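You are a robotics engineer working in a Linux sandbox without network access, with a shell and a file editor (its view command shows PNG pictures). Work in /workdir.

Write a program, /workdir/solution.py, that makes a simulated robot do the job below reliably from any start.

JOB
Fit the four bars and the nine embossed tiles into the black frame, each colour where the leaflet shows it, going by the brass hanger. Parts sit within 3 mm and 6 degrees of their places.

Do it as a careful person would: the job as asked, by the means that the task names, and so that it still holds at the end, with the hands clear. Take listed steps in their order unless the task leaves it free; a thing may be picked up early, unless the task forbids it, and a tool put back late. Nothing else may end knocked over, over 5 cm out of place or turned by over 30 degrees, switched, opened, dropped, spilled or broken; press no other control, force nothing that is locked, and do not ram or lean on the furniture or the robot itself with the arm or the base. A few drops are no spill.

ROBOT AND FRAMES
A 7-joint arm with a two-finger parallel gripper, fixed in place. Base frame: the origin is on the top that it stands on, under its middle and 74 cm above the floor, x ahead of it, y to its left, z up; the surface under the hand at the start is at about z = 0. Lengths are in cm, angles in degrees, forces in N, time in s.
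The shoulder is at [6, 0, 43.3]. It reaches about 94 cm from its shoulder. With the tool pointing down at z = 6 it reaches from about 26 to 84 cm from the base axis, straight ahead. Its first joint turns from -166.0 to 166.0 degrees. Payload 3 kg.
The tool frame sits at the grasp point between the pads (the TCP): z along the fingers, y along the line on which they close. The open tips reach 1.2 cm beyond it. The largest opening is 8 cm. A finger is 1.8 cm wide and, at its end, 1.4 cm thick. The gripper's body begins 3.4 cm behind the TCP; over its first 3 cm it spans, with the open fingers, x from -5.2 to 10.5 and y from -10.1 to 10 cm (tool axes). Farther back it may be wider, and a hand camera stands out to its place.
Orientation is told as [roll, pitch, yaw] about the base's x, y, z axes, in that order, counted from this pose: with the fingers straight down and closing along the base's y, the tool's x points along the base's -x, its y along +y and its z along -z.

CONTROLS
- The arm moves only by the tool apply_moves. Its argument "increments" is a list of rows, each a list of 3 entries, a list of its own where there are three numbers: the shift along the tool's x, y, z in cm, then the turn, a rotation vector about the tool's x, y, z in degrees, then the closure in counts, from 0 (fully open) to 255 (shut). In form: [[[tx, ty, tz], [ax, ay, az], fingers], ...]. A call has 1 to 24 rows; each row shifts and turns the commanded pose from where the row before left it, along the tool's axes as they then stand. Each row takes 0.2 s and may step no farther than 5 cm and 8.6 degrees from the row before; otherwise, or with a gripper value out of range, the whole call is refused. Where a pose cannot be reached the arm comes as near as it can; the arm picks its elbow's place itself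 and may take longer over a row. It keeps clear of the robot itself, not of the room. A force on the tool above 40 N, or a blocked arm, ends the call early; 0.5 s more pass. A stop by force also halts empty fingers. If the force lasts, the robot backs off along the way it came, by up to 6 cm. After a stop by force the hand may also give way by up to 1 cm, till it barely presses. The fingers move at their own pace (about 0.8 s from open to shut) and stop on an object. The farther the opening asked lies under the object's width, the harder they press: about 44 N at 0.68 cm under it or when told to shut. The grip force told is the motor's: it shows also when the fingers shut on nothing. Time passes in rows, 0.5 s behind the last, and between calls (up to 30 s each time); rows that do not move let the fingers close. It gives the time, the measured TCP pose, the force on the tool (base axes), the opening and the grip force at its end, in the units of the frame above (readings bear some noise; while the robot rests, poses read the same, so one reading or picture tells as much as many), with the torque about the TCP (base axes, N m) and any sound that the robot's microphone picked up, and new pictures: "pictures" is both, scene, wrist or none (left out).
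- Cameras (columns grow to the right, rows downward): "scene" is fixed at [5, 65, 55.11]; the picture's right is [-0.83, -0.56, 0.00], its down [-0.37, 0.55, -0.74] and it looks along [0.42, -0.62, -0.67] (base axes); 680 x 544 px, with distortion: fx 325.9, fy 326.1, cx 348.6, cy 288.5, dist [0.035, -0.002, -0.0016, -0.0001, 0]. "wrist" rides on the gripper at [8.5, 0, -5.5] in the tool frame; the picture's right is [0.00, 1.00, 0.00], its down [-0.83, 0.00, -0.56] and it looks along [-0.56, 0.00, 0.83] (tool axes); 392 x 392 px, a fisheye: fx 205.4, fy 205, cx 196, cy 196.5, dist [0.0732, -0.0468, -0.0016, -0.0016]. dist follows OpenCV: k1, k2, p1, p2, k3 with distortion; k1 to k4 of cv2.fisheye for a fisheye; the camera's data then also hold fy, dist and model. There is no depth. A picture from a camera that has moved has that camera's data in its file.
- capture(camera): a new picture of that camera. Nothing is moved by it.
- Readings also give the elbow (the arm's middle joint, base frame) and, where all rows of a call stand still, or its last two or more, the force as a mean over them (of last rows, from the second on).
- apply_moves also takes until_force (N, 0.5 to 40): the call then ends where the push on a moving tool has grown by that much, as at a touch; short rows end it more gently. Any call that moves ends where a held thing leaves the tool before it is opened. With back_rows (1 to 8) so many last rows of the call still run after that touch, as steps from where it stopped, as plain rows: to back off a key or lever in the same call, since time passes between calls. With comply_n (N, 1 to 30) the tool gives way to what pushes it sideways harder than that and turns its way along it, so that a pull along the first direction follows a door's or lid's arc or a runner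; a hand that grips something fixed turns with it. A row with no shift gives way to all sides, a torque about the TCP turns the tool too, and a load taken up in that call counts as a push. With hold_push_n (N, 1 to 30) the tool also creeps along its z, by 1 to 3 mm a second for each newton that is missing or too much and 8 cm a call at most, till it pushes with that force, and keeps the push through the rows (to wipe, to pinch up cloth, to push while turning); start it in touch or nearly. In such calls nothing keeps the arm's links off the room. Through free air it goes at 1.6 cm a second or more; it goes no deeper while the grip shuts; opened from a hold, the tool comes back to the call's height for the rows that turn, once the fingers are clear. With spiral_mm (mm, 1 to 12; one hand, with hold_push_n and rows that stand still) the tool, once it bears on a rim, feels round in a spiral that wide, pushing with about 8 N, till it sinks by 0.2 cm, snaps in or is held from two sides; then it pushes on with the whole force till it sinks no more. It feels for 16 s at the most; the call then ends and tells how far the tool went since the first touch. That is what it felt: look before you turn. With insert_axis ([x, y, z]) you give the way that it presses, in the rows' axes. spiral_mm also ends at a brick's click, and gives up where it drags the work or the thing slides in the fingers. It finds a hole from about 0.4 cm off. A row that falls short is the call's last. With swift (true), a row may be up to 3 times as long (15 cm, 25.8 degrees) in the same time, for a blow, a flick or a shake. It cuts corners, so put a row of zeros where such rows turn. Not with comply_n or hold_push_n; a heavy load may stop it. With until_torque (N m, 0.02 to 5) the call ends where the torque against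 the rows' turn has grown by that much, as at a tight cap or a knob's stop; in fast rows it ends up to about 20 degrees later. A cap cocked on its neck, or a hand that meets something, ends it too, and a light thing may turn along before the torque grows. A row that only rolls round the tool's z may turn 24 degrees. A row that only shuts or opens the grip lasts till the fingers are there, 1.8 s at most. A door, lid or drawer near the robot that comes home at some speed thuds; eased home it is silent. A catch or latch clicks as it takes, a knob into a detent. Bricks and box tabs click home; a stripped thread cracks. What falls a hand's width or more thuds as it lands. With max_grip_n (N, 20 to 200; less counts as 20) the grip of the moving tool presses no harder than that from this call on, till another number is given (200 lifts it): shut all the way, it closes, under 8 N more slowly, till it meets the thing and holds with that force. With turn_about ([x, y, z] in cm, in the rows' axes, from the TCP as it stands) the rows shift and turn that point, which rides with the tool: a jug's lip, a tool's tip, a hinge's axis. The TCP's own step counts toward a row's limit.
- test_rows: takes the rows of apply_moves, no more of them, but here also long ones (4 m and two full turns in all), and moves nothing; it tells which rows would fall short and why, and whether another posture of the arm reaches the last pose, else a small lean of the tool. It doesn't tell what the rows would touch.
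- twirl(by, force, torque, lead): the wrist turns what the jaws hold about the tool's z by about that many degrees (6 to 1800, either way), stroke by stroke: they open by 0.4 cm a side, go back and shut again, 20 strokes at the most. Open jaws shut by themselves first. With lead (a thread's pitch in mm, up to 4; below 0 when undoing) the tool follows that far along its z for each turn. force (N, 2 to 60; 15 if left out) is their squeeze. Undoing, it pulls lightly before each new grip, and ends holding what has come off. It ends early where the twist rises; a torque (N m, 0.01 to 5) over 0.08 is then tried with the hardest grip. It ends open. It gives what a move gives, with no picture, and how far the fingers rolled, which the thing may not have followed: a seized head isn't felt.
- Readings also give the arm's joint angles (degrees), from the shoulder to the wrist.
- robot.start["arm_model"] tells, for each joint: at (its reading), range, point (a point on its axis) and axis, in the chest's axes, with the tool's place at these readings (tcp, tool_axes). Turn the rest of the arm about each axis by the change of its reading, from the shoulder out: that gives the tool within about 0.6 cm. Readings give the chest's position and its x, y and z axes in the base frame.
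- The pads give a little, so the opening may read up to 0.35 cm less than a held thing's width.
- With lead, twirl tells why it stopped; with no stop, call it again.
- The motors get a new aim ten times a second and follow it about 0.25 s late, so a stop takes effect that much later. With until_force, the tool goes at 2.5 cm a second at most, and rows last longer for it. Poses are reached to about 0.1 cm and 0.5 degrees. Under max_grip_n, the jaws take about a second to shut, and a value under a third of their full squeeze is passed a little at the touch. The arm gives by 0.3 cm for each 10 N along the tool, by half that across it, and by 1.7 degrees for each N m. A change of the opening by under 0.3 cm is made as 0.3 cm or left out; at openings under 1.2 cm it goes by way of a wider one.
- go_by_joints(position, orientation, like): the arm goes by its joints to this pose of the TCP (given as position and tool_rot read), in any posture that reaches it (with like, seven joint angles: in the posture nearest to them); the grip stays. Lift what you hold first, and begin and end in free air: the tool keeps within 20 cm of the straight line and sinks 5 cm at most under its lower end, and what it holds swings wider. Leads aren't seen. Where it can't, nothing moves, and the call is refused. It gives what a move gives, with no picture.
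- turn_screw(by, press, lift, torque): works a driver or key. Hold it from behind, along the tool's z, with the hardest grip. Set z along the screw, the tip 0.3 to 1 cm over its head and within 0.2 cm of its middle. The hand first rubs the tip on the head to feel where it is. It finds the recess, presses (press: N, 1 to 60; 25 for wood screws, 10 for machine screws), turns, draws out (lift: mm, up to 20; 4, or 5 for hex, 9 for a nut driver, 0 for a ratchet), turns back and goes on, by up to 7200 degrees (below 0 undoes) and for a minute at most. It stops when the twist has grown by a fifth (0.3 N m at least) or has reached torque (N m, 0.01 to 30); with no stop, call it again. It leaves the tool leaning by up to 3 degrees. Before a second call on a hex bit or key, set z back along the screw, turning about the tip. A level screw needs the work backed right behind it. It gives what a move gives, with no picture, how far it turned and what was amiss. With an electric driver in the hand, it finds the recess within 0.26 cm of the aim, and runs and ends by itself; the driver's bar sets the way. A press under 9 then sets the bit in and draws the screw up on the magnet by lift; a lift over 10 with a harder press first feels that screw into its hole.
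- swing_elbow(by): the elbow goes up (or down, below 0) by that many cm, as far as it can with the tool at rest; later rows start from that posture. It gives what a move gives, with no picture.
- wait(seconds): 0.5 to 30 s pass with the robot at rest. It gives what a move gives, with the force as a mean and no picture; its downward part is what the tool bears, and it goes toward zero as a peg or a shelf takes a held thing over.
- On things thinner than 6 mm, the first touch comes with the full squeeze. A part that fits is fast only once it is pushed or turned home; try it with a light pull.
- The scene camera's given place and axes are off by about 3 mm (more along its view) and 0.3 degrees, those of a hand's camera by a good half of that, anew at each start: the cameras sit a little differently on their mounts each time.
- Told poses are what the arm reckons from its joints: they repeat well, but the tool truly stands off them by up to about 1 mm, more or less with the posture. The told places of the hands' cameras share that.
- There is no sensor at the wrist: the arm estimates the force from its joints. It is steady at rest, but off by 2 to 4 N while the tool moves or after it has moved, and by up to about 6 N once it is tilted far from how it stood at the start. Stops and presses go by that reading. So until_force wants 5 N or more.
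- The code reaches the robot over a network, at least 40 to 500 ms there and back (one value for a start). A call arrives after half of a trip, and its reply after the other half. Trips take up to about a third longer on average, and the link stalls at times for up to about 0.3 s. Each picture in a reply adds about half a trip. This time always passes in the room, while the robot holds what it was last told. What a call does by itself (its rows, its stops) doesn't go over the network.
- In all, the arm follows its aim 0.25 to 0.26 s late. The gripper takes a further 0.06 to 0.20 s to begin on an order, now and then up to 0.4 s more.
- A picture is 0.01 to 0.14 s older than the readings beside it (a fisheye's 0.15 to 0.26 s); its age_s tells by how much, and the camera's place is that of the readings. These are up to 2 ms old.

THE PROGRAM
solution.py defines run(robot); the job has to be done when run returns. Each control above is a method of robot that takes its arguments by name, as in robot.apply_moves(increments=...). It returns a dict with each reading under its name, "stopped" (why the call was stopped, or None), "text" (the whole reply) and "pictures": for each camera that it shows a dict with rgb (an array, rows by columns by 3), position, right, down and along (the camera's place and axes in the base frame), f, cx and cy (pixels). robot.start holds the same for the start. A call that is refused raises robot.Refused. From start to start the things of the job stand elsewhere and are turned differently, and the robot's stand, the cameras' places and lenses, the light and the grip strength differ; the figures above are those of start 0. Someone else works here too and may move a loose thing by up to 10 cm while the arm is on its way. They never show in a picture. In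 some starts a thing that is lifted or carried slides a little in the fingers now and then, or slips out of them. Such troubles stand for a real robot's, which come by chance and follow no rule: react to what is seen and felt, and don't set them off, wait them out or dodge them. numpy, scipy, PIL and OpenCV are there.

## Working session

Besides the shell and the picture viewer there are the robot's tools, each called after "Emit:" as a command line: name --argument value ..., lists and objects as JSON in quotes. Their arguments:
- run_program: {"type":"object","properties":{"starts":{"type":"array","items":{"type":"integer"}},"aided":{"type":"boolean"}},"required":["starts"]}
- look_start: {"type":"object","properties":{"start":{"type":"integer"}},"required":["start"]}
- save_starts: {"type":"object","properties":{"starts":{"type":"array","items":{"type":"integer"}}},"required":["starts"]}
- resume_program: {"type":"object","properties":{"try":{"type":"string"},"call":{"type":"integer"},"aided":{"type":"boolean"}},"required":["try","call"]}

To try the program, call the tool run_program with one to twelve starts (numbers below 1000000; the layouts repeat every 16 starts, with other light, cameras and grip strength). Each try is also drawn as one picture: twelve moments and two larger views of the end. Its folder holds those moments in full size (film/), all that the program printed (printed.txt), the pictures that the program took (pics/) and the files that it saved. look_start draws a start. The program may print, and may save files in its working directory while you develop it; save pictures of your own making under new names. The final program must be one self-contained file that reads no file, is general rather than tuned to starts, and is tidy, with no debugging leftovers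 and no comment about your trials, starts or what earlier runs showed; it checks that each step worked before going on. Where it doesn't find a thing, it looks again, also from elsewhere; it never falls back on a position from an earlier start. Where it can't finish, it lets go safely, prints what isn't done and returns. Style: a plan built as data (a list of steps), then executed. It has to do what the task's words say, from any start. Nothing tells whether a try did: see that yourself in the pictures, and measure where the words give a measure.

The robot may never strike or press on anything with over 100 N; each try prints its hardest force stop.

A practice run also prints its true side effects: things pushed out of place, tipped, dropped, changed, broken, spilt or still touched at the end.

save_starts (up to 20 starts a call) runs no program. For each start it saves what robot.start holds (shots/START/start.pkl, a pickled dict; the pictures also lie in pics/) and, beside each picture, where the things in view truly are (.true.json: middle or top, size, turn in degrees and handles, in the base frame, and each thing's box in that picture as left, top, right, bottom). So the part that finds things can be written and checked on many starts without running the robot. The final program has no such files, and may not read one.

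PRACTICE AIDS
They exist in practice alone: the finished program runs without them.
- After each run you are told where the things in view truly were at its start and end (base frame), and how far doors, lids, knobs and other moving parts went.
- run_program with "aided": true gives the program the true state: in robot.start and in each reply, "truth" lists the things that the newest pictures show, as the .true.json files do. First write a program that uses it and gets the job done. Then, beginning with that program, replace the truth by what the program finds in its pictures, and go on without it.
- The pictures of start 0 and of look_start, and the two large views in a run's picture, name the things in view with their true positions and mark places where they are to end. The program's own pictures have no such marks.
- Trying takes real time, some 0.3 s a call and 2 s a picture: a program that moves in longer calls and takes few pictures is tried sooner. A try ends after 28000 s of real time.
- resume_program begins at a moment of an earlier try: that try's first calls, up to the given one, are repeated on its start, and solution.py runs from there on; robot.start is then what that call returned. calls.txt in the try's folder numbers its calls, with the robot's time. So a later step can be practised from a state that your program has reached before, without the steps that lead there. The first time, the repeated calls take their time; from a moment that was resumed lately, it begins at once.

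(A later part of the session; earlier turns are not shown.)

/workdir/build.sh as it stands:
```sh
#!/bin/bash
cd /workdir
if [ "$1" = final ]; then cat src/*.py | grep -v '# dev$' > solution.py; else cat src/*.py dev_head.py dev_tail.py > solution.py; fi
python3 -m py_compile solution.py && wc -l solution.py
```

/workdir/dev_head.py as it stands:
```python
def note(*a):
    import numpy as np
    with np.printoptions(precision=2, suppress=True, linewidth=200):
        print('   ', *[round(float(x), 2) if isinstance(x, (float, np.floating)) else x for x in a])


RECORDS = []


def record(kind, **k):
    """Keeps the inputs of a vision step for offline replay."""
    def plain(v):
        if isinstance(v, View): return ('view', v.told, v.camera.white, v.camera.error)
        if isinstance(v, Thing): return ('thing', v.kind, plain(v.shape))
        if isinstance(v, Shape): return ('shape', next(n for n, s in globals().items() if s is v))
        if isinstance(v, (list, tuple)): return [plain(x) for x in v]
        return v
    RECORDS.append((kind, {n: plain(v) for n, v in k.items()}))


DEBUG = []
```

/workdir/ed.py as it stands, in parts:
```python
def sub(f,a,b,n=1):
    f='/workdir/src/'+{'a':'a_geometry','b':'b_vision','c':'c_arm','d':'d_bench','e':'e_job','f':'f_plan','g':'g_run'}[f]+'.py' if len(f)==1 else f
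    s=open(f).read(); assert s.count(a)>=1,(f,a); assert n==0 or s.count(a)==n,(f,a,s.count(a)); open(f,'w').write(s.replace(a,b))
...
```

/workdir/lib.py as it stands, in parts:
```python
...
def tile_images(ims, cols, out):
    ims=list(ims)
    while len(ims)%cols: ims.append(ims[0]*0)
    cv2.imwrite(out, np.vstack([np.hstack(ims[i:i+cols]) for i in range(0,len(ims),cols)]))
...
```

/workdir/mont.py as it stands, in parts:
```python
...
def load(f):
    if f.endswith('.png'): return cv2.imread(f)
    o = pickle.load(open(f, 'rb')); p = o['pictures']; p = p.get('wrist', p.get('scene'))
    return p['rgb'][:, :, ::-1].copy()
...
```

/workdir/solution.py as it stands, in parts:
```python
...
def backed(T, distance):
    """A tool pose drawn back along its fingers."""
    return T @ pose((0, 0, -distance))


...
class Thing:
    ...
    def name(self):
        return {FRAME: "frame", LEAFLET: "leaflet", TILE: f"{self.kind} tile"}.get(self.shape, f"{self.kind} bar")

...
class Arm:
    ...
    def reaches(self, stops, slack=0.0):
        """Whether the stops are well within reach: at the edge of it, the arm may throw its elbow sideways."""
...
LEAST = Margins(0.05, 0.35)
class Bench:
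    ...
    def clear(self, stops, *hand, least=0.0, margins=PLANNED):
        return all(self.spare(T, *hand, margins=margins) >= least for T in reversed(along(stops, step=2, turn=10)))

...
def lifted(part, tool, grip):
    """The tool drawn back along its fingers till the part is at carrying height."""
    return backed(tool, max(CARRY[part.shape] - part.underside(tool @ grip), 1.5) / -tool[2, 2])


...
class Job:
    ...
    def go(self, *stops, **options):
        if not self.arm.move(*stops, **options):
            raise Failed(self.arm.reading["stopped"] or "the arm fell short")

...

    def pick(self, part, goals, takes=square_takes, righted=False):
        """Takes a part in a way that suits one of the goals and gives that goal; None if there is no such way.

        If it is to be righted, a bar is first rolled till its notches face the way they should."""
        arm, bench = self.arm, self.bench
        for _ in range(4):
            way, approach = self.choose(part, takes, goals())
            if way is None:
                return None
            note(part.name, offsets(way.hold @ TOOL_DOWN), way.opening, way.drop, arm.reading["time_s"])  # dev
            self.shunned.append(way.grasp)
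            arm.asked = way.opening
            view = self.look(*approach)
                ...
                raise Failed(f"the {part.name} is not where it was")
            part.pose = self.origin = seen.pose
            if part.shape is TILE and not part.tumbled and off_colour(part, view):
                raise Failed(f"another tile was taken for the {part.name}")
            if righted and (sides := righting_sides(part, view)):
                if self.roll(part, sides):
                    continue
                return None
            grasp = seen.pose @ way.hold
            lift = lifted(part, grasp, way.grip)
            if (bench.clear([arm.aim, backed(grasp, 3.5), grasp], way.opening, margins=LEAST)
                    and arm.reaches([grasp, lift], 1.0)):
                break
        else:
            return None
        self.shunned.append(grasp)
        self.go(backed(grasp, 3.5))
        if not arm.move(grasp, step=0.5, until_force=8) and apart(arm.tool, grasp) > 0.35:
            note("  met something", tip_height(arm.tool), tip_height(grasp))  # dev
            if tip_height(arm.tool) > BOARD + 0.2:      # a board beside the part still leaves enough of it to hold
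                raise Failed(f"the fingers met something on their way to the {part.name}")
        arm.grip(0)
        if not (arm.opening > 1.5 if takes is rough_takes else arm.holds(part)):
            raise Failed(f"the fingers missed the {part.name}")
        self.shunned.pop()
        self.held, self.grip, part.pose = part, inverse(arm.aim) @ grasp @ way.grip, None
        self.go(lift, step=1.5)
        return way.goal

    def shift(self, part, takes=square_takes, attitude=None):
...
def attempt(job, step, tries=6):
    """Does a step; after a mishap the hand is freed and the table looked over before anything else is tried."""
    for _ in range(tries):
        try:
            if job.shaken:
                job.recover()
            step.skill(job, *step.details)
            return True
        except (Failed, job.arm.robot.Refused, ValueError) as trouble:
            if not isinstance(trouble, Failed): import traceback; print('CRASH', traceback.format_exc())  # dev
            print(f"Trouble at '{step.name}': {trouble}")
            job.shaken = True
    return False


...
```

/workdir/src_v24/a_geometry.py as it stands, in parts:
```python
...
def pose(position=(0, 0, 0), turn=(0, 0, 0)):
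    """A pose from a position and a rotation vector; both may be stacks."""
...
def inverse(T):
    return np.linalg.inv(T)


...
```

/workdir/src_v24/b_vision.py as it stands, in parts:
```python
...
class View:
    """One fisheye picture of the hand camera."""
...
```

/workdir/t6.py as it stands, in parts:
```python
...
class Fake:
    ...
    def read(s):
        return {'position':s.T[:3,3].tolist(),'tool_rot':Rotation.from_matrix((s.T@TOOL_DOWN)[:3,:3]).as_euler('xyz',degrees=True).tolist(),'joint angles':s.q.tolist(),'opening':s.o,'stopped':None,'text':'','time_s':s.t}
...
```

```bash
cd /workdir && ./build.sh final && grep -n -i -E 'note\(|record\(|DEBUG|# dev|truth|open\(|pickle|trial|earlier run|start [0-9]' solution.py; awk 'length>120 {print FILENAME": "FNR": "length}' solution.py; cat > lint.py <<'E'
import ast, collections, re
src=open('solution.py').read(); tree=ast.parse(src)
words=collections.Counter(re.findall(r'[A-Za-z_]\w*',src))
names=collections.Counter()
for n in ast.walk(tree):
    if isinstance(n,ast.Name) and isinstance(n.ctx,ast.Load): names[n.id]+=1
    if isinstance(n,ast.Attribute) and isinstance(n.ctx,ast.Load): names[n.attr]+=1
for n in ast.walk(tree):
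    if isinstance(n,(ast.FunctionDef,ast.ClassDef)) and not names[n.name] and not n.name.startswith('__'): print('unused def',n.name,n.lineno)
    if isinstance(n,ast.Attribute) and isinstance(n.ctx,ast.Store) and not names[n.attr]: print('unused attr',n.attr,n.lineno)
    if isinstance(n,(ast.Import,ast.ImportFrom)):
        for a in n.names:
            if not names[(a.asname or a.name)]: print('unused import',a.name)
for n in tree.body:
    if isinstance(n,ast.Assign):
        for t in ast.walk(n):
            if isinstance(t,ast.Name) and isinstance(t.ctx,ast.Store) and not names[t.id]: print('unused global',t.id,t.lineno)
for f in ast.walk(tree):
    if isinstance(f,ast.FunctionDef):
        loads={n.id for n in ast.walk(f) if isinstance(n,ast.Name) and isinstance(n.ctx,ast.Load)}
        for n in ast.walk(f):
            if isinstance(n,ast.Name) and isinstance(n.ctx,ast.Store) and n.id not in loads and n.id!='_': print('unused local',f.name,n.id,n.lineno)
        for a in f.args.args:
            if a.arg not in loads and a.arg!='self': print('unused arg',f.name,a.arg)
        if f.end_lineno-f.lineno>38: print('long',f.name,f.end_lineno-f.lineno)
E
python3 lint.py; sed -n 1,20p solution.py
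```

```text
1805 solution.py
427:    """The pose near a guess whose outline suits the pictures best, by ever narrower random trials."""
432:        trials = random.multivariate_normal(middle, scatter, count)
433:        poses = guess @ pose((trials * spread)[:, :3], (trials * spread)[:, 3:])
434:        merit = outline_match(thing, poses, views, width)[0] - 0.004 * (trials ** 2).sum(1)
435:        best = trials[np.argsort(-merit)[:30]]
unused def run 1788
long pick 42
"""Builds the tile panel: four bars and nine tiles go into the frame as the leaflet shows.

Lengths are in cm, angles in degrees, poses are 4 x 4 matrices in the base frame.
"""
import copy
import heapq
import itertools
from collections.abc import Callable
from dataclasses import dataclass

import cv2
import numpy as np
from scipy.optimize import linear_sum_assignment
from scipy.spatial.transform import Rotation

# ---------------------------------------------------------------- poses

TOOL_DOWN = np.diag([-1.0, 1.0, -1.0, 1.0])
```

```bash
cd /workdir && cat ed.py && cat > e_tidy.py <<'E'
from ed import *
import re
s=open('src/b_vision.py').read()
s=s.replace('by ever narrower random trials','from ever narrower random draws'); s=re.sub(r'\btrials\b','draws',s)
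open('src/b_vision.py','w').write(s)
sub('e','''    def pick(self, part, goals, takes=square_takes, righted=False):
        """Takes a part in a way that suits one of the goals and gives that goal; None if there is no such way.

        If it is to be righted, a bar is first rolled till its notches face the way they should."""
''','''    def line_up(self, part, goals, takes, righted):
        """Brings the open hand over a part and measures it from there; gives the way to take it, or None.

        If it is to be righted, a bar is first rolled till its notches face the way they should."""
''')
sub('e','''            grasp = seen.pose @ way.hold
            lift = lifted(part, grasp, way.grip)
            if (bench.clear([arm.aim, backed(grasp, 3.5), grasp], way.opening, margins=LEAST)
                    and arm.reaches([grasp, lift], 1.0)):
                break
        else:
            return None
        self.shunned.append(grasp)
''','''            grasp = part.pose @ way.hold
            if (bench.clear([arm.aim, backed(grasp, 3.5), grasp], way.opening, margins=LEAST)
                    and arm.reaches([grasp, lifted(part, grasp, way.grip)], 1.0)):
                return way
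        return None

    def pick(self, part, goals, takes=square_takes, righted=False):
        """Takes a part in a way that suits one of the goals and gives that goal; None if there is no such way."""
        way = self.line_up(part, goals, takes, righted)
        if way is None:
            return None
        arm, grasp = self.arm, part.pose @ way.hold
        self.shunned.append(grasp)
''')
sub('e','''        self.go(lift, step=1.5)
        return way.goal
''','''        self.go(lifted(part, grasp, way.grip), step=1.5)
        return way.goal
''')
sub('g','''        except (Failed, job.arm.robot.Refused, ValueError) as trouble:
''','''        except Exception as trouble:        # whatever it is, the hand has to be freed and the outcome told
''')
E
python3 e_tidy.py && diff -r src src_v24 | head -80; ./build.sh final && python3 lint.py; awk 'length>120 {print FNR": "length}' solution.py; cp solution.py final_v25.py; md5sum solution.py
```

```text
def sub(f,a,b,n=1):
    f='/workdir/src/'+{'a':'a_geometry','b':'b_vision','c':'c_arm','d':'d_bench','e':'e_job','f':'f_plan','g':'g_run'}[f]+'.py' if len(f)==1 else f
    s=open(f).read(); assert s.count(a)>=1,(f,a); assert n==0 or s.count(a)==n,(f,a,s.count(a)); open(f,'w').write(s.replace(a,b))
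def cut(f,a,b,new):
    f='/workdir/src/'+{'a':'a_geometry','b':'b_vision','c':'c_arm','d':'d_bench','e':'e_job','f':'f_plan','g':'g_run'}[f]+'.py'
    s=open(f).read(); i=s.index(a); j=s.index(b,i) if b else len(s); open(f,'w').write(s[:i]+new+s[j:])
diff -r src/b_vision.py src_v24/b_vision.py
208c208
<     """The pose near a guess whose outline suits the pictures best, from ever narrower random draws."""
---
>     """The pose near a guess whose outline suits the pictures best, by ever narrower random trials."""
213,216c213,216
<         draws = random.multivariate_normal(middle, scatter, count)
<         poses = guess @ pose((draws * spread)[:, :3], (draws * spread)[:, 3:])
<         merit = outline_match(thing, poses, views, width)[0] - 0.004 * (draws ** 2).sum(1)
<         best = draws[np.argsort(-merit)[:30]]
---
>         trials = random.multivariate_normal(middle, scatter, count)
>         poses = guess @ pose((trials * spread)[:, :3], (trials * spread)[:, 3:])
>         merit = outline_match(thing, poses, views, width)[0] - 0.004 * (trials ** 2).sum(1)
>         best = trials[np.argsort(-merit)[:30]]
diff -r src/e_job.py src_v24/e_job.py
292,293c292,293
<     def line_up(self, part, goals, takes, righted):
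<         """Brings the open hand over a part and measures it from there; gives the way to take it, or None.
---
>     def pick(self, part, goals, takes=square_takes, righted=False):
>         """Takes a part in a way that suits one of the goals and gives that goal; None if there is no such way.
319c319,320
<             grasp = part.pose @ way.hold
---
>             grasp = seen.pose @ way.hold
>             lift = lifted(part, grasp, way.grip)
321,328c322,324
<                     and arm.reaches([grasp, lifted(part, grasp, way.grip)], 1.0)):
<                 return way
<         return None
< 
<     def pick(self, part, goals, takes=square_takes, righted=False):
<         """Takes a part in a way that suits one of the goals and gives that goal; None if there is no such way."""
<         way = self.line_up(part, goals, takes, righted)
<         if way is None:
---
>                     and arm.reaches([grasp, lift], 1.0)):
>                 break
>         else:
330d325
<         arm, grasp = self.arm, part.pose @ way.hold
342c337
<         self.go(lifted(part, grasp, way.grip), step=1.5)
---
>         self.go(lift, step=1.5)
diff -r src/g_run.py src_v24/g_run.py
11c11
<         except Exception as trouble:        # whatever it is, the hand has to be freed and the outcome told
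---
>         except (Failed, job.arm.robot.Refused, ValueError) as trouble:
1810 solution.py
unused def run 1793
45973ae54c72bcdef2b0e67e7ba5e8dc  solution.py
```

Emit:
run_program --starts '[87,88,89,90,91,92,93,94,95,96,97,98]' --aided false

```text
start 87: the program ran to its end; ended at 486 s after 332 calls; force stops 0; side effects: none; picture: runs/035_start87/film.png
truly, at the start (base frame, cm): tile frame middle [28.8, 34.5, 0.9], turned -83.0 degrees; dark bar middle [18.0, 57.2, 1.4], turned -53.0 degrees; dark bar middle [29.4, 62.8, 1.4], turned -79.0 degrees; pale bar middle [28.4, 54.6, 1.4], turned 101.0 degrees; pale bar middle [34.7, 69.2, 1.4], turned 77.0 degrees; purple embossed tile middle [28.2, 10.9, 1.9], turned 31.0 degrees; orange embossed tile middle [42.3, -1.0, 1.7], turned -72.0 degrees; teal embossed tile middle [21.3, 10.4, 1.9], turned -99.0 degrees; green embossed tile middle [20.2, 2.9, 1.9], turned -99.0 degrees; silver embossed tile middle [42.2, 18.8, 1.9], turned 89.0 degrees; pink embossed tile middle [22.5, 17.9, 1.9], turned -99.0 degrees; red embossed tile middle [39.3, 13.0, 1.9], turned -162.0 degrees; blue embossed tile middle [30.0, 18.3, 1.9], turned 123.0 degrees; yellow embossed tile middle [28.9, -1.1, 1.9], turned 29.0 degrees; tile panel leaflet middle [58.5, 39.1, 13.3], turned -90.0 degrees; inked tile board middle [29.7, 8.1, 0.4], turned -99.0 degrees
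truly, at the end (base frame, cm): tile frame middle [28.7, 33.4, 0.9], turned -83.0 degrees; dark bar middle [30.8, 33.7, 1.2], turned -83.0 degrees; dark bar middle [25.4, 33.0, 1.2], turned -83.0 degrees; pale bar middle [27.8, 36.0, 1.2], turned 7.0 degrees; pale bar middle [28.5, 30.6, 1.2], turned 7.0 degrees; purple embossed tile middle [22.1, 37.9, 1.7], turned 7.0 degrees; orange embossed tile middle [22.7, 32.5, 1.7], turned 8.0 degrees; teal embossed tile middle [23.4, 27.2, 1.7], turned -83.0 degrees; green embossed tile middle [27.4, 38.6, 1.7], turned -83.0 degrees; silver embossed tile middle [28.0, 33.4, 1.7], turned 97.0 degrees; pink embossed tile middle [28.8, 27.9, 1.7], turned -82.0 degrees; red embossed tile middle [32.7, 39.3, 1.7], turned -83.0 degrees; blue embossed tile middle [33.4, 34.1, 1.7], turned 98.0 degrees; yellow embossed tile middle [34.1, 28.8, 1.7], turned 97.0 degrees; tile panel leaflet middle [58.5, 39.1, 13.3], turned -90.0 degrees; frame bar board middle [27.7, 63.5, 0.4], turned -79.0 degrees
All four bars and nine tiles sit in the frame.

start 88: the program ran to its end; ended at 524 s after 341 calls; force stops 0; side effects: none; picture: runs/035_start88/film.png
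truly, at the start (base frame, cm): tile frame middle [33.0, 35.3, 0.9], turned -89.0 degrees; dark bar middle [13.4, 55.9, 1.1], turned 54.0 degrees; dark bar middle [30.5, 62.4, 1.4], turned -93.0 degrees; pale bar middle [25.5, 62.7, 1.4], turned -93.0 degrees; pale bar middle [35.9, 54.6, 1.4], turned 97.0 degrees; purple embossed tile middle [28.4, 7.0, 1.9], turned -89.0 degrees; orange embossed tile middle [43.0, -6.0, 1.8], turned -109.0 degrees; teal embossed tile middle [20.8, 6.9, 1.9], turned -89.0 degrees; green embossed tile middle [20.9, -0.7, 1.9], turned -89.0 degrees; silver embossed tile middle [36.4, 13.3, 1.9], turned -175.0 degrees; pink embossed tile middle [20.7, 14.5, 1.9], turned -89.0 degrees; red embossed tile middle [37.8, 7.0, 1.9], turned 146.0 degrees; blue embossed tile middle [33.6, 20.2, 1.6], turned 90.0 degrees; yellow embossed tile middle [34.9, -4.9, 1.9], turned -50.0 degrees; tile panel leaflet middle [58.1, 36.3, 13.3], turned -90.0 degrees; inked tile board middle [29.4, 6.0, 0.4], turned -89.0 degrees
truly, at the end (base frame, cm): tile frame middle [32.2, 35.2, 0.9], turned -89.0 degrees; dark bar middle [28.8, 35.2, 1.2], turned 91.0 degrees; dark bar middle [34.2, 35.2, 1.2], turned -89.0 degrees; pale bar middle [31.6, 32.5, 1.2], turned -179.0 degrees; pale bar middle [31.5, 37.9, 1.2], turned 1.0 degrees; purple embossed tile middle [26.0, 40.4, 1.7], turned -90.0 degrees; orange embossed tile middle [26.1, 35.0, 1.7], turned 1.0 degrees; teal embossed tile middle [26.1, 29.7, 1.7], turned -89.0 degrees; green embossed tile middle [31.4, 40.5, 1.7], turned -90.0 degrees; silver embossed tile middle [31.6, 35.1, 1.7], turned -179.0 degrees; pink embossed tile middle [31.7, 29.8, 1.7], turned -88.0 degrees; red embossed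 tile middle [36.8, 40.6, 1.7], turned -179.0 degrees; blue embossed tile middle [36.9, 35.2, 1.7], turned 91.0 degrees; yellow embossed tile middle [37.0, 29.9, 1.7], turned 2.0 degrees; tile panel leaflet middle [58.1, 36.3, 13.3], turned -90.0 degrees; frame bar board middle [29.0, 63.5, 0.4], turned -93.0 degrees
Trouble at 'fit the silver tile': the silver tile is not where it was
All four bars and nine tiles sit in the frame.

start 89: the program ran to its end; ended at 558 s after 364 calls; force stops 0; side effects: none; picture: runs/035_start89/film.png
truly, at the start (base frame, cm): tile frame middle [30.0, 34.6, 0.9], turned -5.0 degrees; dark bar middle [19.6, 54.6, 1.4], turned 108.0 degrees; dark bar middle [29.6, 61.3, 1.4], turned -81.0 degrees; pale bar middle [24.7, 60.5, 1.4], turned -81.0 degrees; pale bar middle [40.1, 65.4, 1.4], turned -150.0 degrees; purple embossed tile middle [31.5, 8.6, 1.9], turned -94.0 degrees; orange embossed tile middle [42.9, -1.0, 1.7], turned -93.0 degrees; teal embossed tile middle [20.4, 7.5, 1.9], turned -90.0 degrees; green embossed tile middle [21.7, -5.3, 1.9], turned -97.0 degrees; silver embossed tile middle [35.6, 15.1, 1.9], turned -90.0 degrees; pink embossed tile middle [20.4, 15.1, 1.9], turned -90.0 degrees; red embossed tile middle [42.6, 7.5, 1.8], turned -125.0 degrees; blue embossed tile middle [27.1, 16.9, 1.9], turned 30.0 degrees; yellow embossed tile middle [30.6, -6.2, 1.9], turned 138.0 degrees; frame bar board middle [28.0, 62.1, 0.4], turned -81.0 degrees; tile panel leaflet middle [57.4, 37.3, 13.3], turned -93.0 degrees
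truly, at the end (base frame, cm): tile frame middle [30.4, 34.6, 0.9], turned -6.0 degrees; dark bar middle [30.6, 36.6, 1.2], turned 174.0 degrees; dark bar middle [30.0, 31.3, 1.2], turned 174.0 degrees; pale bar middle [27.6, 34.2, 1.2], turned -96.0 degrees; pale bar middle [33.0, 33.6, 1.2], turned -96.0 degrees; purple embossed tile middle [24.3, 29.1, 1.7], turned -96.0 degrees; orange embossed tile middle [29.7, 28.6, 1.7], turned -6.0 degrees; teal embossed tile middle [35.0, 28.0, 1.7], turned -6.0 degrees; green embossed tile middle [24.9, 34.5, 1.7], turned -6.0 degrees; silver embossed tile middle [30.2, 33.9, 1.7], turned -96.0 degrees; pink embossed tile middle [35.7, 33.4, 1.7], turned 174.0 degrees; red embossed tile middle [25.6, 39.8, 1.7], turned -97.0 degrees; blue embossed tile middle [30.8, 39.2, 1.7], turned 84.0 degrees; yellow embossed tile middle [36.2, 38.7, 1.7], turned 174.0 degrees; tile panel leaflet middle [57.4, 37.3, 13.3], turned -93.0 degrees; frame bar board middle [28.0, 62.1, 0.4], turned -81.0 degrees
Trouble at 'fit the orange tile': the orange tile is not where it was
All four bars and nine tiles sit in the frame.

start 90: the program ran to its end; ended at 511 s after 329 calls; force stops 0; side effects: none; picture: runs/035_start90/film.png
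truly, at the start (base frame, cm): tile frame middle [31.2, 21.4, 0.9], turned -108.0 degrees; dark bar middle [15.5, 45.4, 1.3], turned -148.0 degrees; dark bar middle [31.7, 45.8, 1.4], turned 82.0 degrees; pale bar middle [26.1, 51.7, 1.4], turned -92.0 degrees; pale bar middle [36.1, 51.3, 1.4], turned -92.0 degrees; purple embossed tile middle [27.0, -3.0, 1.9], turned -95.0 degrees; orange embossed tile middle [41.2, -14.0, 1.8], turned 149.0 degrees; teal embossed tile middle [19.6, -4.0, 1.9], turned -94.0 degrees; green embossed tile middle [19.0, -11.6, 1.9], turned -94.0 degrees; silver embossed tile middle [36.8, 5.5, 1.9], turned -140.0 degrees; pink embossed tile middle [20.2, 3.6, 1.9], turned -94.0 degrees; red embossed tile middle [42.3, -4.0, 1.6], turned 95.0 degrees; blue embossed tile middle [27.7, 3.0, 1.9], turned -94.0 degrees; yellow embossed tile middle [26.8, -9.0, 1.9], turned -122.0 degrees; tile panel leaflet middle [56.5, 22.6, 13.3], turned -92.0 degrees; inked tile board middle [28.1, -5.6, 0.4], turned -94.0 degrees
truly, at the end (base frame, cm): tile frame middle [31.2, 21.1, 0.9], turned -109.0 degrees; dark bar middle [28.1, 22.2, 1.2], turned -109.0 degrees; dark bar middle [33.1, 20.4, 1.2], turned 71.0 degrees; pale bar middle [29.7, 18.7, 1.2], turned 161.0 degrees; pale bar middle [31.5, 23.9, 1.2], turned 161.0 degrees; purple embossed tile middle [27.2, 28.3, 1.7], turned -109.0 degrees; orange embossed tile middle [25.5, 22.9, 1.7], turned -109.0 degrees; teal embossed tile middle [23.7, 17.9, 1.7], turned -109.0 degrees; green embossed tile middle [32.3, 26.4, 1.7], turned -109.0 degrees; silver embossed tile middle [30.6, 21.3, 1.7], turned -110.0 degrees; pink embossed tile middle [28.7, 16.2, 1.7], turned -109.0 degrees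; red embossed tile middle [37.4, 24.6, 1.7], turned 161.0 degrees; blue embossed tile middle [35.6, 19.5, 1.7], turned -19.0 degrees; yellow embossed tile middle [33.9, 14.5, 1.7], turned -108.0 degrees; tile panel leaflet middle [56.5, 22.6, 13.3], turned -92.0 degrees; inked tile board middle [28.1, -5.6, 0.4], turned -94.0 degrees
All four bars and nine tiles sit in the frame.

start 91: the program ran to its end; ended at 708 s after 372 calls; force stops 0; side effects: none; picture: runs/035_start91/film.png
truly, at the start (base frame, cm): tile frame middle [34.3, 14.7, 0.9], turned -88.0 degrees; dark bar middle [16.6, 31.5, 1.3], turned -140.0 degrees; dark bar middle [31.1, 43.0, 1.4], turned -86.0 degrees; pale bar middle [26.1, 42.7, 1.4], turned -86.0 degrees; pale bar middle [38.5, 47.1, 1.4], turned 116.0 degrees; purple embossed tile middle [31.5, -10.3, 1.9], turned -6.0 degrees; orange embossed tile middle [37.5, -24.4, 1.9], turned 78.0 degrees; teal embossed tile middle [23.8, -10.5, 1.9], turned 97.0 degrees; green embossed tile middle [20.8, -19.6, 1.9], turned -92.0 degrees; silver embossed tile middle [40.5, 0.6, 1.6], turned -70.0 degrees; pink embossed tile middle [21.3, -4.4, 1.9], turned -92.0 degrees; red embossed tile middle [43.5, -11.6, 1.7], turned 168.0 degrees; blue embossed tile middle [28.9, -4.7, 1.9], turned -92.0 degrees; yellow embossed tile middle [26.5, -23.0, 1.9], turned 180.0 degrees; tile panel leaflet middle [58.3, 13.2, 13.3], turned -90.0 degrees; inked tile board middle [29.6, -13.3, 0.4], turned -92.0 degrees
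truly, at the end (base frame, cm): tile frame middle [33.8, 13.8, 0.9], turned -88.0 degrees; dark bar middle [35.9, 13.8, 1.2], turned 92.0 degrees; dark bar middle [30.5, 13.7, 1.2], turned -88.0 degrees; pale bar middle [33.1, 16.5, 1.2], turned 2.0 degrees; pale bar middle [33.3, 11.0, 1.2], turned 2.0 degrees; purple embossed tile middle [27.6, 19.1, 1.7], turned 92.0 degrees; orange embossed tile middle [27.7, 13.5, 1.7], turned -178.0 degrees; teal embossed tile middle [27.9, 8.1, 1.7], turned 92.0 degrees; green embossed tile middle [33.0, 19.1, 1.7], turned 2.0 degrees; silver embossed tile middle [33.2, 13.6, 1.7], turned -88.0 degrees; pink embossed tile middle [33.3, 8.3, 1.7], turned -88.0 degrees; red embossed tile middle [38.4, 19.2, 1.7], turned -178.0 degrees; blue embossed tile middle [38.6, 13.8, 1.7], turned 2.0 degrees; yellow embossed tile middle [38.7, 8.6, 1.7], turned -88.0 degrees; tile panel leaflet middle [58.3, 13.2, 13.3], turned -90.0 degrees; frame bar board middle [29.5, 44.0, 0.4], turned -86.0 degrees
All four bars and nine tiles sit in the frame.

start 92: the program ran to its end; ended at 491 s after 329 calls; force stops 0; side effects: none; picture: runs/035_start92/film.png
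truly, at the start (base frame, cm): tile frame middle [29.0, 26.2, 0.9], turned -89.0 degrees; dark bar middle [18.3, 44.9, 1.3], turned -170.0 degrees; dark bar middle [32.5, 55.4, 1.4], turned -85.0 degrees; pale bar middle [27.5, 54.9, 1.4], turned -85.0 degrees; pale bar middle [38.2, 59.9, 1.4], turned -105.0 degrees; purple embossed tile middle [27.8, -1.2, 1.9], turned -89.0 degrees; orange embossed tile middle [38.4, -10.8, 1.9], turned -79.0 degrees; teal embossed tile middle [20.2, -1.3, 1.9], turned -89.0 degrees; green embossed tile middle [20.4, -8.9, 1.9], turned -89.0 degrees; silver embossed tile middle [40.5, 5.8, 1.9], turned -1.0 degrees; pink embossed tile middle [20.0, 6.3, 1.9], turned -89.0 degrees; red embossed tile middle [39.4, -2.3, 1.9], turned 6.0 degrees; blue embossed tile middle [27.6, 6.4, 1.9], turned -89.0 degrees; yellow embossed tile middle [32.3, -13.2, 1.9], turned -120.0 degrees; frame bar board middle [30.9, 56.2, 0.4], turned -85.0 degrees
truly, at the end (base frame, cm): tile frame middle [28.7, 25.9, 0.9], turned -90.0 degrees; dark bar middle [30.8, 25.9, 1.2], turned -90.0 degrees; dark bar middle [25.4, 25.9, 1.2], turned -90.0 degrees; pale bar middle [28.1, 28.6, 1.2], turned -180.0 degrees; pale bar middle [28.1, 23.2, 1.2], turned -180.0 degrees; purple embossed tile middle [22.7, 31.2, 1.7], turned -90.0 degrees; orange embossed tile middle [22.8, 26.0, 1.7], turned 1.0 degrees; teal embossed tile middle [22.7, 20.4, 1.7], turned -90.0 degrees; green embossed tile middle [28.0, 31.3, 1.7], turned -90.0 degrees; silver embossed tile middle [28.0, 25.9, 1.7], turned 0.0 degrees; pink embossed tile middle [28.0, 20.5, 1.7], turned -90.0 degrees; red embossed tile middle [33.3, 31.3, 1.7], turned 91.0 degrees; blue embossed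 tile middle [33.4, 25.9, 1.7], turned 1.0 degrees; yellow embossed tile middle [33.5, 20.6, 1.7], turned -89.0 degrees; tile panel leaflet middle [57.4, 23.0, 13.3], turned -92.0 degrees; frame bar board middle [31.0, 56.3, 0.4], turned -85.0 degrees
All four bars and nine tiles sit in the frame.

start 93: the program ran to its end; ended at 547 s after 365 calls; force stops 0; side effects: none; picture: runs/035_start93/film.png
truly, at the start (base frame, cm): tile frame middle [29.7, 14.1, 0.9], turned -2.0 degrees; dark bar middle [20.5, 37.3, 1.4], turned 79.0 degrees; dark bar middle [33.6, 35.7, 1.4], turned 91.0 degrees; pale bar middle [25.9, 46.1, 1.4], turned -91.0 degrees; pale bar middle [41.1, 40.7, 1.4], turned 107.0 degrees; purple embossed tile middle [29.0, -13.3, 1.9], turned -84.0 degrees; orange embossed tile middle [42.1, -20.3, 1.9], turned 61.0 degrees; teal embossed tile middle [21.4, -14.1, 1.9], turned -84.0 degrees; green embossed tile middle [22.2, -21.7, 1.9], turned -84.0 degrees; silver embossed tile middle [35.8, -2.2, 1.9], turned 29.0 degrees; pink embossed tile middle [22.6, -8.2, 1.9], turned 94.0 degrees; red embossed tile middle [37.4, -9.6, 1.9], turned -117.0 degrees; blue embossed tile middle [28.1, -5.8, 1.9], turned -84.0 degrees; yellow embossed tile middle [33.4, -23.1, 1.9], turned 52.0 degrees; tile panel leaflet middle [58.2, 12.9, 13.3], turned -91.0 degrees; inked tile board middle [30.1, -14.2, 0.4], turned -84.0 degrees
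truly, at the end (base frame, cm): tile frame middle [30.5, 14.0, 0.9], turned -2.0 degrees; dark bar middle [30.4, 10.7, 1.2], turned -2.0 degrees; dark bar middle [30.6, 16.0, 1.2], turned -2.0 degrees; pale bar middle [33.2, 13.3, 1.2], turned -92.0 degrees; pale bar middle [27.8, 13.4, 1.2], turned 88.0 degrees; purple embossed tile middle [24.9, 8.1, 1.7], turned -2.0 degrees; orange embossed tile middle [30.3, 7.9, 1.7], turned 87.0 degrees; teal embossed tile middle [35.8, 7.7, 1.7], turned -2.0 degrees; green embossed tile middle [25.0, 13.5, 1.7], turned -3.0 degrees; silver embossed tile middle [30.5, 13.3, 1.7], turned 88.0 degrees; pink embossed tile middle [35.9, 13.1, 1.7], turned 178.0 degrees; red embossed tile middle [25.3, 19.0, 1.7], turned -3.0 degrees; blue embossed tile middle [30.7, 18.6, 1.7], turned 88.0 degrees; yellow embossed tile middle [36.0, 18.5, 1.7], turned 88.0 degrees; tile panel leaflet middle [58.2, 12.9, 13.3], turned -91.0 degrees; frame bar board middle [29.9, 42.7, 0.4], turned -86.0 degrees
Trouble at 'fit the blue tile': the blue tile is not where it was
All four bars and nine tiles sit in the frame.

start 94: the program ran to its end; ended at 690 s after 395 calls; force stops 0; side effects: none; picture: runs/035_start94/film.png
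truly, at the start (base frame, cm): tile frame middle [27.6, 26.6, 0.9], turned -84.0 degrees; dark bar middle [14.0, 46.4, 1.4], turned -68.0 degrees; dark bar middle [25.8, 55.6, 1.4], turned -79.0 degrees; pale bar middle [20.9, 54.6, 1.4], turned -79.0 degrees; pale bar middle [32.6, 62.2, 1.4], turned -35.0 degrees; purple embossed tile middle [24.9, -0.3, 1.9], turned -89.0 degrees; orange embossed tile middle [37.4, -16.4, 1.5], turned 38.0 degrees; teal embossed tile middle [17.3, -0.4, 1.9], turned -89.0 degrees; green embossed tile middle [17.5, -8.0, 1.9], turned -89.0 degrees; silver embossed tile middle [34.4, 10.1, 1.9], turned -35.0 degrees; pink embossed tile middle [17.1, 7.2, 1.9], turned -89.0 degrees; red embossed tile middle [35.2, -5.5, 1.9], turned -71.0 degrees; blue embossed tile middle [26.7, 10.3, 1.9], turned -57.0 degrees; yellow embossed tile middle [25.8, -14.8, 1.8], turned 163.0 degrees; frame bar board middle [24.1, 56.3, 0.4], turned -79.0 degrees; tile panel leaflet middle [51.0, 25.2, 13.3], turned -89.0 degrees
truly, at the end (base frame, cm): tile frame middle [27.5, 26.7, 0.9], turned -85.0 degrees; dark bar middle [29.5, 26.9, 1.2], turned -85.0 degrees; dark bar middle [24.2, 26.3, 1.2], turned -85.0 degrees; pale bar middle [26.6, 29.3, 1.2], turned -175.0 degrees; pale bar middle [27.1, 23.9, 1.2], turned 6.0 degrees; purple embossed tile middle [20.9, 31.4, 1.7], turned -85.0 degrees; orange embossed tile middle [21.5, 26.2, 1.7], turned 96.0 degrees; teal embossed tile middle [22.0, 20.8, 1.7], turned -85.0 degrees; green embossed tile middle [26.3, 31.9, 1.7], turned -85.0 degrees; silver embossed tile middle [26.8, 26.5, 1.7], turned 5.0 degrees; pink embossed tile middle [27.3, 21.1, 1.7], turned -85.0 degrees; red embossed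 tile middle [31.7, 32.5, 1.7], turned 6.0 degrees; blue embossed tile middle [32.2, 27.1, 1.7], turned 6.0 degrees; yellow embossed tile middle [32.7, 21.7, 1.7], turned -174.0 degrees; tile panel leaflet middle [51.0, 25.2, 13.3], turned -89.0 degrees; frame bar board middle [24.1, 56.3, 0.4], turned -79.0 degrees
Trouble at 'fit the first pale bar': the fingers missed the pale bar
All four bars and nine tiles sit in the frame.

start 95: the program ran to its end; ended at 744 s after 408 calls; force stops 0; side effects: none; picture: runs/035_start95/film.png
truly, at the start (base frame, cm): tile frame middle [29.8, 26.8, 0.9], turned -80.0 degrees; dark bar middle [21.1, 57.2, 1.4], turned -65.0 degrees; dark bar middle [33.3, 53.0, 1.4], turned -90.0 degrees; pale bar middle [28.3, 53.0, 1.4], turned -90.0 degrees; pale bar middle [39.4, 53.3, 1.4], turned -90.0 degrees; purple embossed tile middle [29.6, -4.3, 1.9], turned 88.0 degrees; orange embossed tile middle [42.6, -11.1, 1.9], turned -34.0 degrees; teal embossed tile middle [20.3, -3.7, 1.9], turned -82.0 degrees; green embossed tile middle [21.4, -11.3, 1.9], turned -82.0 degrees; silver embossed tile middle [38.9, 12.0, 1.7], turned 69.0 degrees; pink embossed tile middle [19.2, 3.8, 1.9], turned -82.0 degrees; red embossed tile middle [42.5, 2.3, 1.6], turned 125.0 degrees; blue embossed tile middle [24.8, 8.4, 1.9], turned 55.0 degrees; yellow embossed tile middle [31.6, -11.4, 1.9], turned -32.0 degrees; frame bar board middle [31.8, 54.0, 0.4], turned -90.0 degrees
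truly, at the end (base frame, cm): tile frame middle [29.5, 26.2, 0.9], turned -80.0 degrees; dark bar middle [26.2, 25.6, 1.2], turned -80.0 degrees; dark bar middle [31.6, 26.6, 1.2], turned -80.0 degrees; pale bar middle [28.4, 28.8, 1.2], turned -170.0 degrees; pale bar middle [29.4, 23.4, 1.2], turned -170.0 degrees; purple embossed tile middle [22.6, 30.4, 1.7], turned 100.0 degrees; orange embossed tile middle [23.5, 25.2, 1.7], turned 99.0 degrees; teal embossed tile middle [24.5, 19.7, 1.7], turned -80.0 degrees; green embossed tile middle [27.9, 31.4, 1.7], turned -80.0 degrees; silver embossed tile middle [28.9, 26.0, 1.7], turned -80.0 degrees; pink embossed tile middle [29.8, 20.7, 1.7], turned -80.0 degrees; red embossed tile middle [33.2, 32.3, 1.7], turned -170.0 degrees; blue embossed tile middle [34.2, 26.9, 1.7], turned 101.0 degrees; yellow embossed tile middle [35.2, 21.8, 1.7], turned 10.0 degrees; tile panel leaflet middle [57.6, 22.4, 13.3], turned -88.0 degrees; frame bar board middle [31.8, 54.0, 0.4], turned -90.0 degrees
Trouble at 'fit the silver tile': the silver tile lies askew in the fingers
Trouble at 'fit the silver tile': the silver tile lies askew in the fingers
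All four bars and nine tiles sit in the frame.

start 96: the program ran to its end; ended at 332 s after 101 calls; force stops 0; side effects: none; picture: runs/035_start96/film.png
truly, at the start (base frame, cm): tile frame middle [31.1, 17.7, 0.9], turned -88.0 degrees; dark bar middle [20.9, 40.7, 1.4], turned -80.0 degrees; dark bar middle [30.2, 50.1, 1.4], turned -83.0 degrees; pale bar middle [25.3, 45.9, 1.4], turned 104.0 degrees; pale bar middle [40.8, 47.2, 1.4], turned 114.0 degrees; purple embossed tile middle [33.0, -6.9, 1.9], turned -56.0 degrees; orange embossed tile middle [42.0, -14.3, 1.9], turned 14.0 degrees; teal embossed tile middle [21.1, -6.0, 1.9], turned -88.0 degrees; green embossed tile middle [21.4, -13.6, 1.9], turned -88.0 degrees; silver embossed tile middle [37.5, 3.6, 1.9], turned -177.0 degrees; pink embossed tile middle [20.9, 1.6, 1.9], turned -88.0 degrees; red embossed tile middle [40.5, -5.4, 1.9], turned 147.0 degrees; blue embossed tile middle [28.5, 1.8, 1.9], turned -88.0 degrees; yellow embossed tile middle [31.4, -20.2, 1.8], turned -121.0 degrees; craft foil roll middle [63.0, -33.0, 7.5], turned 90.0 degrees; inked tile board middle [29.7, -6.7, 0.4], turned -88.0 degrees
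truly, at the end (base frame, cm): tile frame middle [31.1, 17.7, 0.9], turned -88.0 degrees; dark bar middle [20.9, 40.7, 1.4], turned -80.0 degrees; dark bar middle [30.2, 50.1, 1.4], turned -83.0 degrees; pale bar middle [25.3, 45.9, 1.4], turned 104.0 degrees; pale bar middle [40.8, 47.2, 1.4], turned 114.0 degrees; purple embossed tile middle [33.0, -6.9, 1.9], turned -56.0 degrees; orange embossed tile middle [42.0, -14.3, 1.9], turned 14.0 degrees; teal embossed tile middle [21.1, -6.0, 1.9], turned -88.0 degrees; green embossed tile middle [21.4, -13.6, 1.9], turned -88.0 degrees; silver embossed tile middle [37.5, 3.6, 1.9], turned -177.0 degrees; pink embossed tile middle [20.9, 1.6, 1.9], turned -88.0 degrees; red embossed tile middle [40.5, -5.4, 1.9], turned 147.0 degrees; blue embossed tile middle [28.5, 1.8, 1.9], turned -88.0 degrees; yellow embossed tile middle [31.4, -20.2, 1.8], turned -121.0 degrees; tile panel leaflet middle [57.6, 20.2, 13.3], turned -88.0 degrees; inked tile board middle [29.7, -6.7, 0.4], turned -88.0 degrees
Trouble at 'read the leaflet': the leaflet can't be read
Trouble at 'read the leaflet': the leaflet can't be read
Trouble at 'read the leaflet': the leaflet can't be read
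Trouble at 'read the leaflet': the leaflet can't be read
Trouble at 'read the leaflet': the leaflet can't be read
Trouble at 'read the leaflet': the leaflet can't be read
Not done: read the leaflet
Not in the frame: dark bar, pale bar, dark bar, pale bar, red tile, orange tile, yellow tile, green tile, teal tile, blue tile, purple tile, pink tile, silver tile

start 97: the program ran to its end; ended at 749 s after 437 calls; force stops 0; side effects: none; picture: runs/035_start97/film.png
truly, at the start (base frame, cm): tile frame middle [30.5, 23.4, 0.9], turned -89.0 degrees; dark bar middle [17.7, 49.9, 1.4], turned -50.0 degrees; dark bar middle [31.7, 51.9, 1.4], turned -94.0 degrees; pale bar middle [26.7, 52.2, 1.4], turned -94.0 degrees; pale bar middle [41.0, 43.1, 1.4], turned -74.0 degrees; purple embossed tile middle [26.5, -1.8, 1.9], turned -99.0 degrees; orange embossed tile middle [35.2, -6.3, 1.9], turned 160.0 degrees; teal embossed tile middle [19.0, -0.6, 1.9], turned -99.0 degrees; green embossed tile middle [17.8, -8.1, 1.9], turned -99.0 degrees; silver embossed tile middle [38.8, 7.3, 1.9], turned -28.0 degrees; pink embossed tile middle [20.3, 6.9, 1.9], turned -99.0 degrees; red embossed tile middle [40.8, -0.4, 1.9], turned 133.0 degrees; blue embossed tile middle [27.8, 5.7, 1.9], turned -99.0 degrees; yellow embossed tile middle [25.8, -14.5, 1.9], turned -118.0 degrees; tile panel leaflet middle [55.9, 28.1, 13.3], turned -89.0 degrees; frame bar board middle [30.3, 53.0, 0.4], turned -94.0 degrees
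truly, at the end (base frame, cm): tile frame middle [29.7, 23.6, 0.9], turned -90.0 degrees; dark bar middle [26.4, 23.6, 1.2], turned -90.0 degrees; dark bar middle [31.8, 23.6, 1.2], turned -90.0 degrees; pale bar middle [29.1, 20.9, 1.2], turned 180.0 degrees; pale bar middle [29.1, 26.3, 1.2], turned 180.0 degrees; purple embossed tile middle [23.7, 29.1, 1.7], turned -90.0 degrees; orange embossed tile middle [23.6, 23.7, 1.7], turned -179.0 degrees; teal embossed tile middle [23.6, 18.3, 1.7], turned -89.0 degrees; green embossed tile middle [29.1, 29.0, 1.7], turned -90.0 degrees; silver embossed tile middle [29.0, 23.5, 1.7], turned 0.0 degrees; pink embossed tile middle [29.0, 18.2, 1.7], turned -90.0 degrees; red embossed tile middle [34.6, 29.0, 1.7], turned 180.0 degrees; blue embossed tile middle [34.4, 23.6, 1.7], turned 0.0 degrees; yellow embossed tile middle [34.4, 18.2, 1.7], turned -90.0 degrees; tile panel leaflet middle [55.9, 28.1, 13.3], turned -89.0 degrees; inked tile board middle [27.4, -2.9, 0.4], turned -99.0 degrees
Trouble at 'fit the first dark bar': the dark bar is not where it was
Trouble at 'fit the second dark bar': stopped in row 9: the held thing left the tool; the commanded pose is now the measured one
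Trouble at 'fit the red tile': stopped in row 3: the held thing left the tool; the commanded pose is now the measured one
All four bars and nine tiles sit in the frame.

start 98: the program ran to its end; ended at 542 s after 347 calls; force stops 0; side effects: none; picture: runs/035_start98/film.png
truly, at the start (base frame, cm): tile frame middle [33.4, 30.8, 0.9], turned -82.0 degrees; dark bar middle [13.0, 60.2, 1.1], turned -133.0 degrees; dark bar middle [31.5, 59.8, 1.4], turned -90.0 degrees; pale bar middle [25.7, 64.3, 1.4], turned 81.0 degrees; pale bar middle [36.0, 53.4, 1.4], turned 75.0 degrees; purple embossed tile middle [27.4, 3.1, 1.9], turned -53.0 degrees; orange embossed tile middle [42.0, -5.8, 1.7], turned 3.0 degrees; teal embossed tile middle [21.1, 6.2, 1.9], turned -98.0 degrees; green embossed tile middle [20.1, -1.4, 1.9], turned -98.0 degrees; silver embossed tile middle [41.6, 13.9, 1.9], turned -63.0 degrees; pink embossed tile middle [22.1, 13.7, 1.9], turned -98.0 degrees; red embossed tile middle [39.8, 2.0, 1.9], turned -127.0 degrees; blue embossed tile middle [30.2, 14.6, 1.9], turned 131.0 degrees; yellow embossed tile middle [26.4, -5.1, 1.9], turned 89.0 degrees; frame bar board middle [30.0, 60.8, 0.4], turned -90.0 degrees; tile panel leaflet middle [56.3, 40.1, 13.3], turned -89.0 degrees
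truly, at the end (base frame, cm): tile frame middle [33.6, 30.3, 0.9], turned -80.0 degrees; dark bar middle [30.3, 29.7, 1.2], turned -80.0 degrees; dark bar middle [35.6, 30.6, 1.2], turned -80.0 degrees; pale bar middle [33.4, 27.5, 1.2], turned 10.0 degrees; pale bar middle [32.5, 32.8, 1.2], turned 9.0 degrees; purple embossed tile middle [26.7, 34.5, 1.7], turned 9.0 degrees; orange embossed tile middle [27.6, 29.3, 1.7], turned 99.0 degrees; teal embossed tile middle [28.4, 23.9, 1.7], turned -80.0 degrees; green embossed tile middle [32.0, 35.4, 1.7], turned -81.0 degrees; silver embossed tile middle [32.9, 30.1, 1.7], turned 11.0 degrees; pink embossed tile middle [33.8, 24.8, 1.7], turned -80.0 degrees; red embossed tile middle [37.4, 36.3, 1.7], turned -80.0 degrees; blue embossed tile middle [38.2, 31.0, 1.7], turned -170.0 degrees; yellow embossed tile middle [39.1, 25.7, 1.7], turned 100.0 degrees; tile panel leaflet middle [56.3, 40.1, 13.3], turned -89.0 degrees; inked tile board middle [29.5, 4.0, 0.4], turned -98.0 degrees
All four bars and nine tiles sit in the frame.
```

```bash
cd /workdir && head -24 runs/035_start96/calls.txt | cut -c1-150; ls runs/035_start96/pics | head -30; cat lib.py | head -60
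```

```text
1 0.8 s apply_moves
2 2.8 s apply_moves
3 5.3 s apply_moves
4 7.7 s apply_moves
5 10.1 s apply_moves
6 14.8 s test_rows
7 18.0 s apply_moves
8 18.3 s test_rows
9 21.5 s apply_moves
10 21.8 s test_rows
11 25.0 s apply_moves
12 25.3 s test_rows
13 28.6 s apply_moves
14 58.7 s test_rows
15 62.3 s apply_moves
16 65.7 s apply_moves
17 66.1 s test_rows
18 67.8 s apply_moves
19 68.2 s test_rows
20 70.1 s apply_moves
21 71.2 s apply_moves
22 71.4 s test_rows
23 73.8 s apply_moves
24 74.1 s test_rows
000_scene.json
000_scene.png
000_wrist.json
000_wrist.png
002_wrist.json
002_wrist.png
003_wrist.json
003_wrist.png
005_wrist.json
005_wrist.png
006_wrist.json
006_wrist.png
009_wrist.json
009_wrist.png
011_wrist.json
011_wrist.png
014_wrist.json
014_wrist.png
016_wrist.json
016_wrist.png
021_wrist.json
021_wrist.png
024_wrist.json
024_wrist.png
026_wrist.json
026_wrist.png
030_wrist.json
030_wrist.png
032_wrist.json
032_wrist.png
import pickle, glob, sys, time
import numpy as np
exec(open('/workdir/dev_head.py').read()); exec(''.join(open(f).read() for f in sorted(glob.glob('/workdir/src/*.py'))))
np.set_printoptions(precision=2, suppress=True, linewidth=200)
def log(r): return pickle.load(open(glob.glob(f'/workdir/runs/{r}')[0]+'/log.pkl','rb'))
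def toolof(r):
    T = pose(r["position"]); T[:3, :3] = Rotation.from_euler("xyz", r["tool_rot"], degrees=True).as_matrix(); return T @ TOOL_DOWN
def viewof(cam, r): return View(cam, r['pictures']['wrist'], toolof(r), r['opening'])
def tile_images(ims, cols, out):
    ims=list(ims)
    while len(ims)%cols: ims.append(ims[0]*0)
    cv2.imwrite(out, np.vstack([np.hstack(ims[i:i+cols]) for i in range(0,len(ims),cols)]))
def u8(a):
    a=(np.clip(a,0,1)*255).astype(np.uint8)
    return np.dstack([a]*3) if a.ndim==2 else a[:,:,::-1].copy()
def draw(view, solids, scale=2, crop=None):
    im=cv2.resize(u8(view.raw),None,fx=scale,fy=scale,interpolation=cv2.INTER_CUBIC)
    for k,(sh,T) in enumerate(solids):
        n,f,a,st=edge_marks(sh,T,view,[s for j,s in enumerate(solids) if j!=k],1.5)
        for p in view.project(carry(T,n)):
            x,y=((p+.5)*scale).astype(int)
            im[max(y-1,0):y+1,max(x-1,0):x+1]=(0,255,0)
    if crop is not None:
        x0,y0,w,h=[int(c*scale) for c in crop]; im=im[y0:y0+h,x0:x0+w]
    return im[::-1,::-1]
def truths(L, calls):
    T=[]
    for i in calls:
        for t in L[i][2].get('truth',[]):
            if t not in T: T.append(t)
    return T
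import json
COL=dict(zip(itertools.product((1,0,-1),repeat=2),'red blue yellow green silver pink purple orange teal'.split()))
def true_bench(s):
    TR=[]
    for f in glob.glob(f'/workdir/shots/{s}/pics/*scene*.true.json'):
        j=json.load(open(f)); TR+= j if isinstance(j,list) else j.get('things',j.get('truth'))
    b=Bench()
    for t in TR:
        n=t['name']; c=np.array(t['centre'])
        if n=='tile frame': T=pose(c*(1,1,0),(0,0,t['yaw']+90)); b.frame.pose=T@pose((-.65,0,0))
        elif 'leaflet' in n: b.leaflet.pose=pose(c*(1,1,0),(0,0,t['yaw']+90))@pose((-9.65,0,.55),(0,29.4,0))
        elif 'board' not in n:
            p=next((p for p in b.parts if p.pose is None and n.startswith(p.kind)),None)
            if p: p.pose=pose(c,(0,0,t['yaw']))
    return b
import re
def setup(run):
    L=log(run); txt=open(glob.glob(f'/workdir/runs/{run}')[0]+'/notes.txt').read()
    m=re.search(r'frame \d \[(.*?)\] \S+ \[(.*?)\]',txt); f=np.array(m[1].split(),float)
    cam=Camera(); pics=[i for i,(n,kw,r) in enumerate(L) if i and isinstance(r,dict) and r.get('pictures')]
    vs=[viewof(cam,L[i][2]) for i in pics[:4]]; cam.balance(vs); cam.error=np.array(m[2].split(),float)
    return L,cam,pose(f[:3],f[3:]),pics
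def tpose(t): return pose(t['centre'],(0,0,t['yaw']))
def cases(run,kind):
    L=log(run); pics=[(i,np.array(r['pictures']['wrist']['position']),np.array(r['pictures']['wrist']['along'])) for i,(n,kw,r) in enumerate(L) if i and isinstance(r,dict) and r.get('pictures')]
    at=[0]
    def back(v):
        if isinstance(v,tuple) and v[0]=='view':
            m=[i for i,p,a in pics if abs(p-v[1][:3,3]).max()<1e-6]; i=min(m,key=lambda i:abs(i-at[0])); at[0]=i
```

```bash
cd /workdir && cat > lp.py <<'E'
from lib import *
import os
def pics_of(run):
    out=[]
    for f in sorted(glob.glob(f'/workdir/runs/{run}/pics/*_wrist.json')):
        j=json.load(open(f)); j['rgb']=cv2.imread(f[:-4]+'png')[:,:,::-1].copy(); out.append((int(os.path.basename(f)[:3]),j))
    return out
def view_from(cam,j,opening=8.0):
    C=pose(j['position']); C[:3,:3]=Rotation.from_matrix(np.transpose([j[n] for n in ('right','down','along')])).as_matrix()
    M=pose((8.5,0,-5.5)); M[:3,:3]=Rotation.from_matrix(np.transpose([[0,1,0],[-0.829,0,-0.559],[-0.559,0,0.829]])).as_matrix()
    return View(cam,j,C@inverse(M),opening)
E
cat runs/035_start96/pics/016_wrist.json | tr -d ' \n'; echo; cat dev_head.py; python3 - <<'E'
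from lp import *
P=pics_of('035_start96'); print([n for n,_ in P])
tile_images([cv2.resize(j['rgb'][::-1,::-1,::-1],None,fx=1.5,fy=1.5,interpolation=cv2.INTER_CUBIC) for n,j in P[9:12]],3,'m.png')
E
```

```text
{"position":[36.43,18.54,16.58],"right":[0.1813,-0.9835,-0.0057],"down":[-0.8126,-0.1531,0.5623],"along":[-0.5538,-0.0973,-0.827],"f":205.4,"cx":196.0,"cy":196.5,"fy":205.0,"dist":[0.0732,-0.0468,-0.0016,-0.0016],"model":"fisheye","age_s":0.241}
def note(*a):
    import numpy as np
    with np.printoptions(precision=2, suppress=True, linewidth=200):
        print('   ', *[round(float(x), 2) if isinstance(x, (float, np.floating)) else x for x in a])


RECORDS = []


def record(kind, **k):
    """Keeps the inputs of a vision step for offline replay."""
    def plain(v):
        if isinstance(v, View): return ('view', v.told, v.camera.white, v.camera.error)
        if isinstance(v, Thing): return ('thing', v.kind, plain(v.shape))
        if isinstance(v, Shape): return ('shape', next(n for n, s in globals().items() if s is v))
        if isinstance(v, (list, tuple)): return [plain(x) for x in v]
        return v
    RECORDS.append((kind, {n: plain(v) for n, v in k.items()}))


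DEBUG = []
[0, 2, 3, 5, 6, 9, 11, 14, 16, 21, 24, 26, 30, 32, 35, 37, 41, 43, 45, 49, 51, 54, 56, 60, 62, 64, 68, 72, 74, 76, 80, 82, 84, 87, 90, 93, 95, 98, 100, 102, 105, 107, 109, 112, 116, 118, 120]
```

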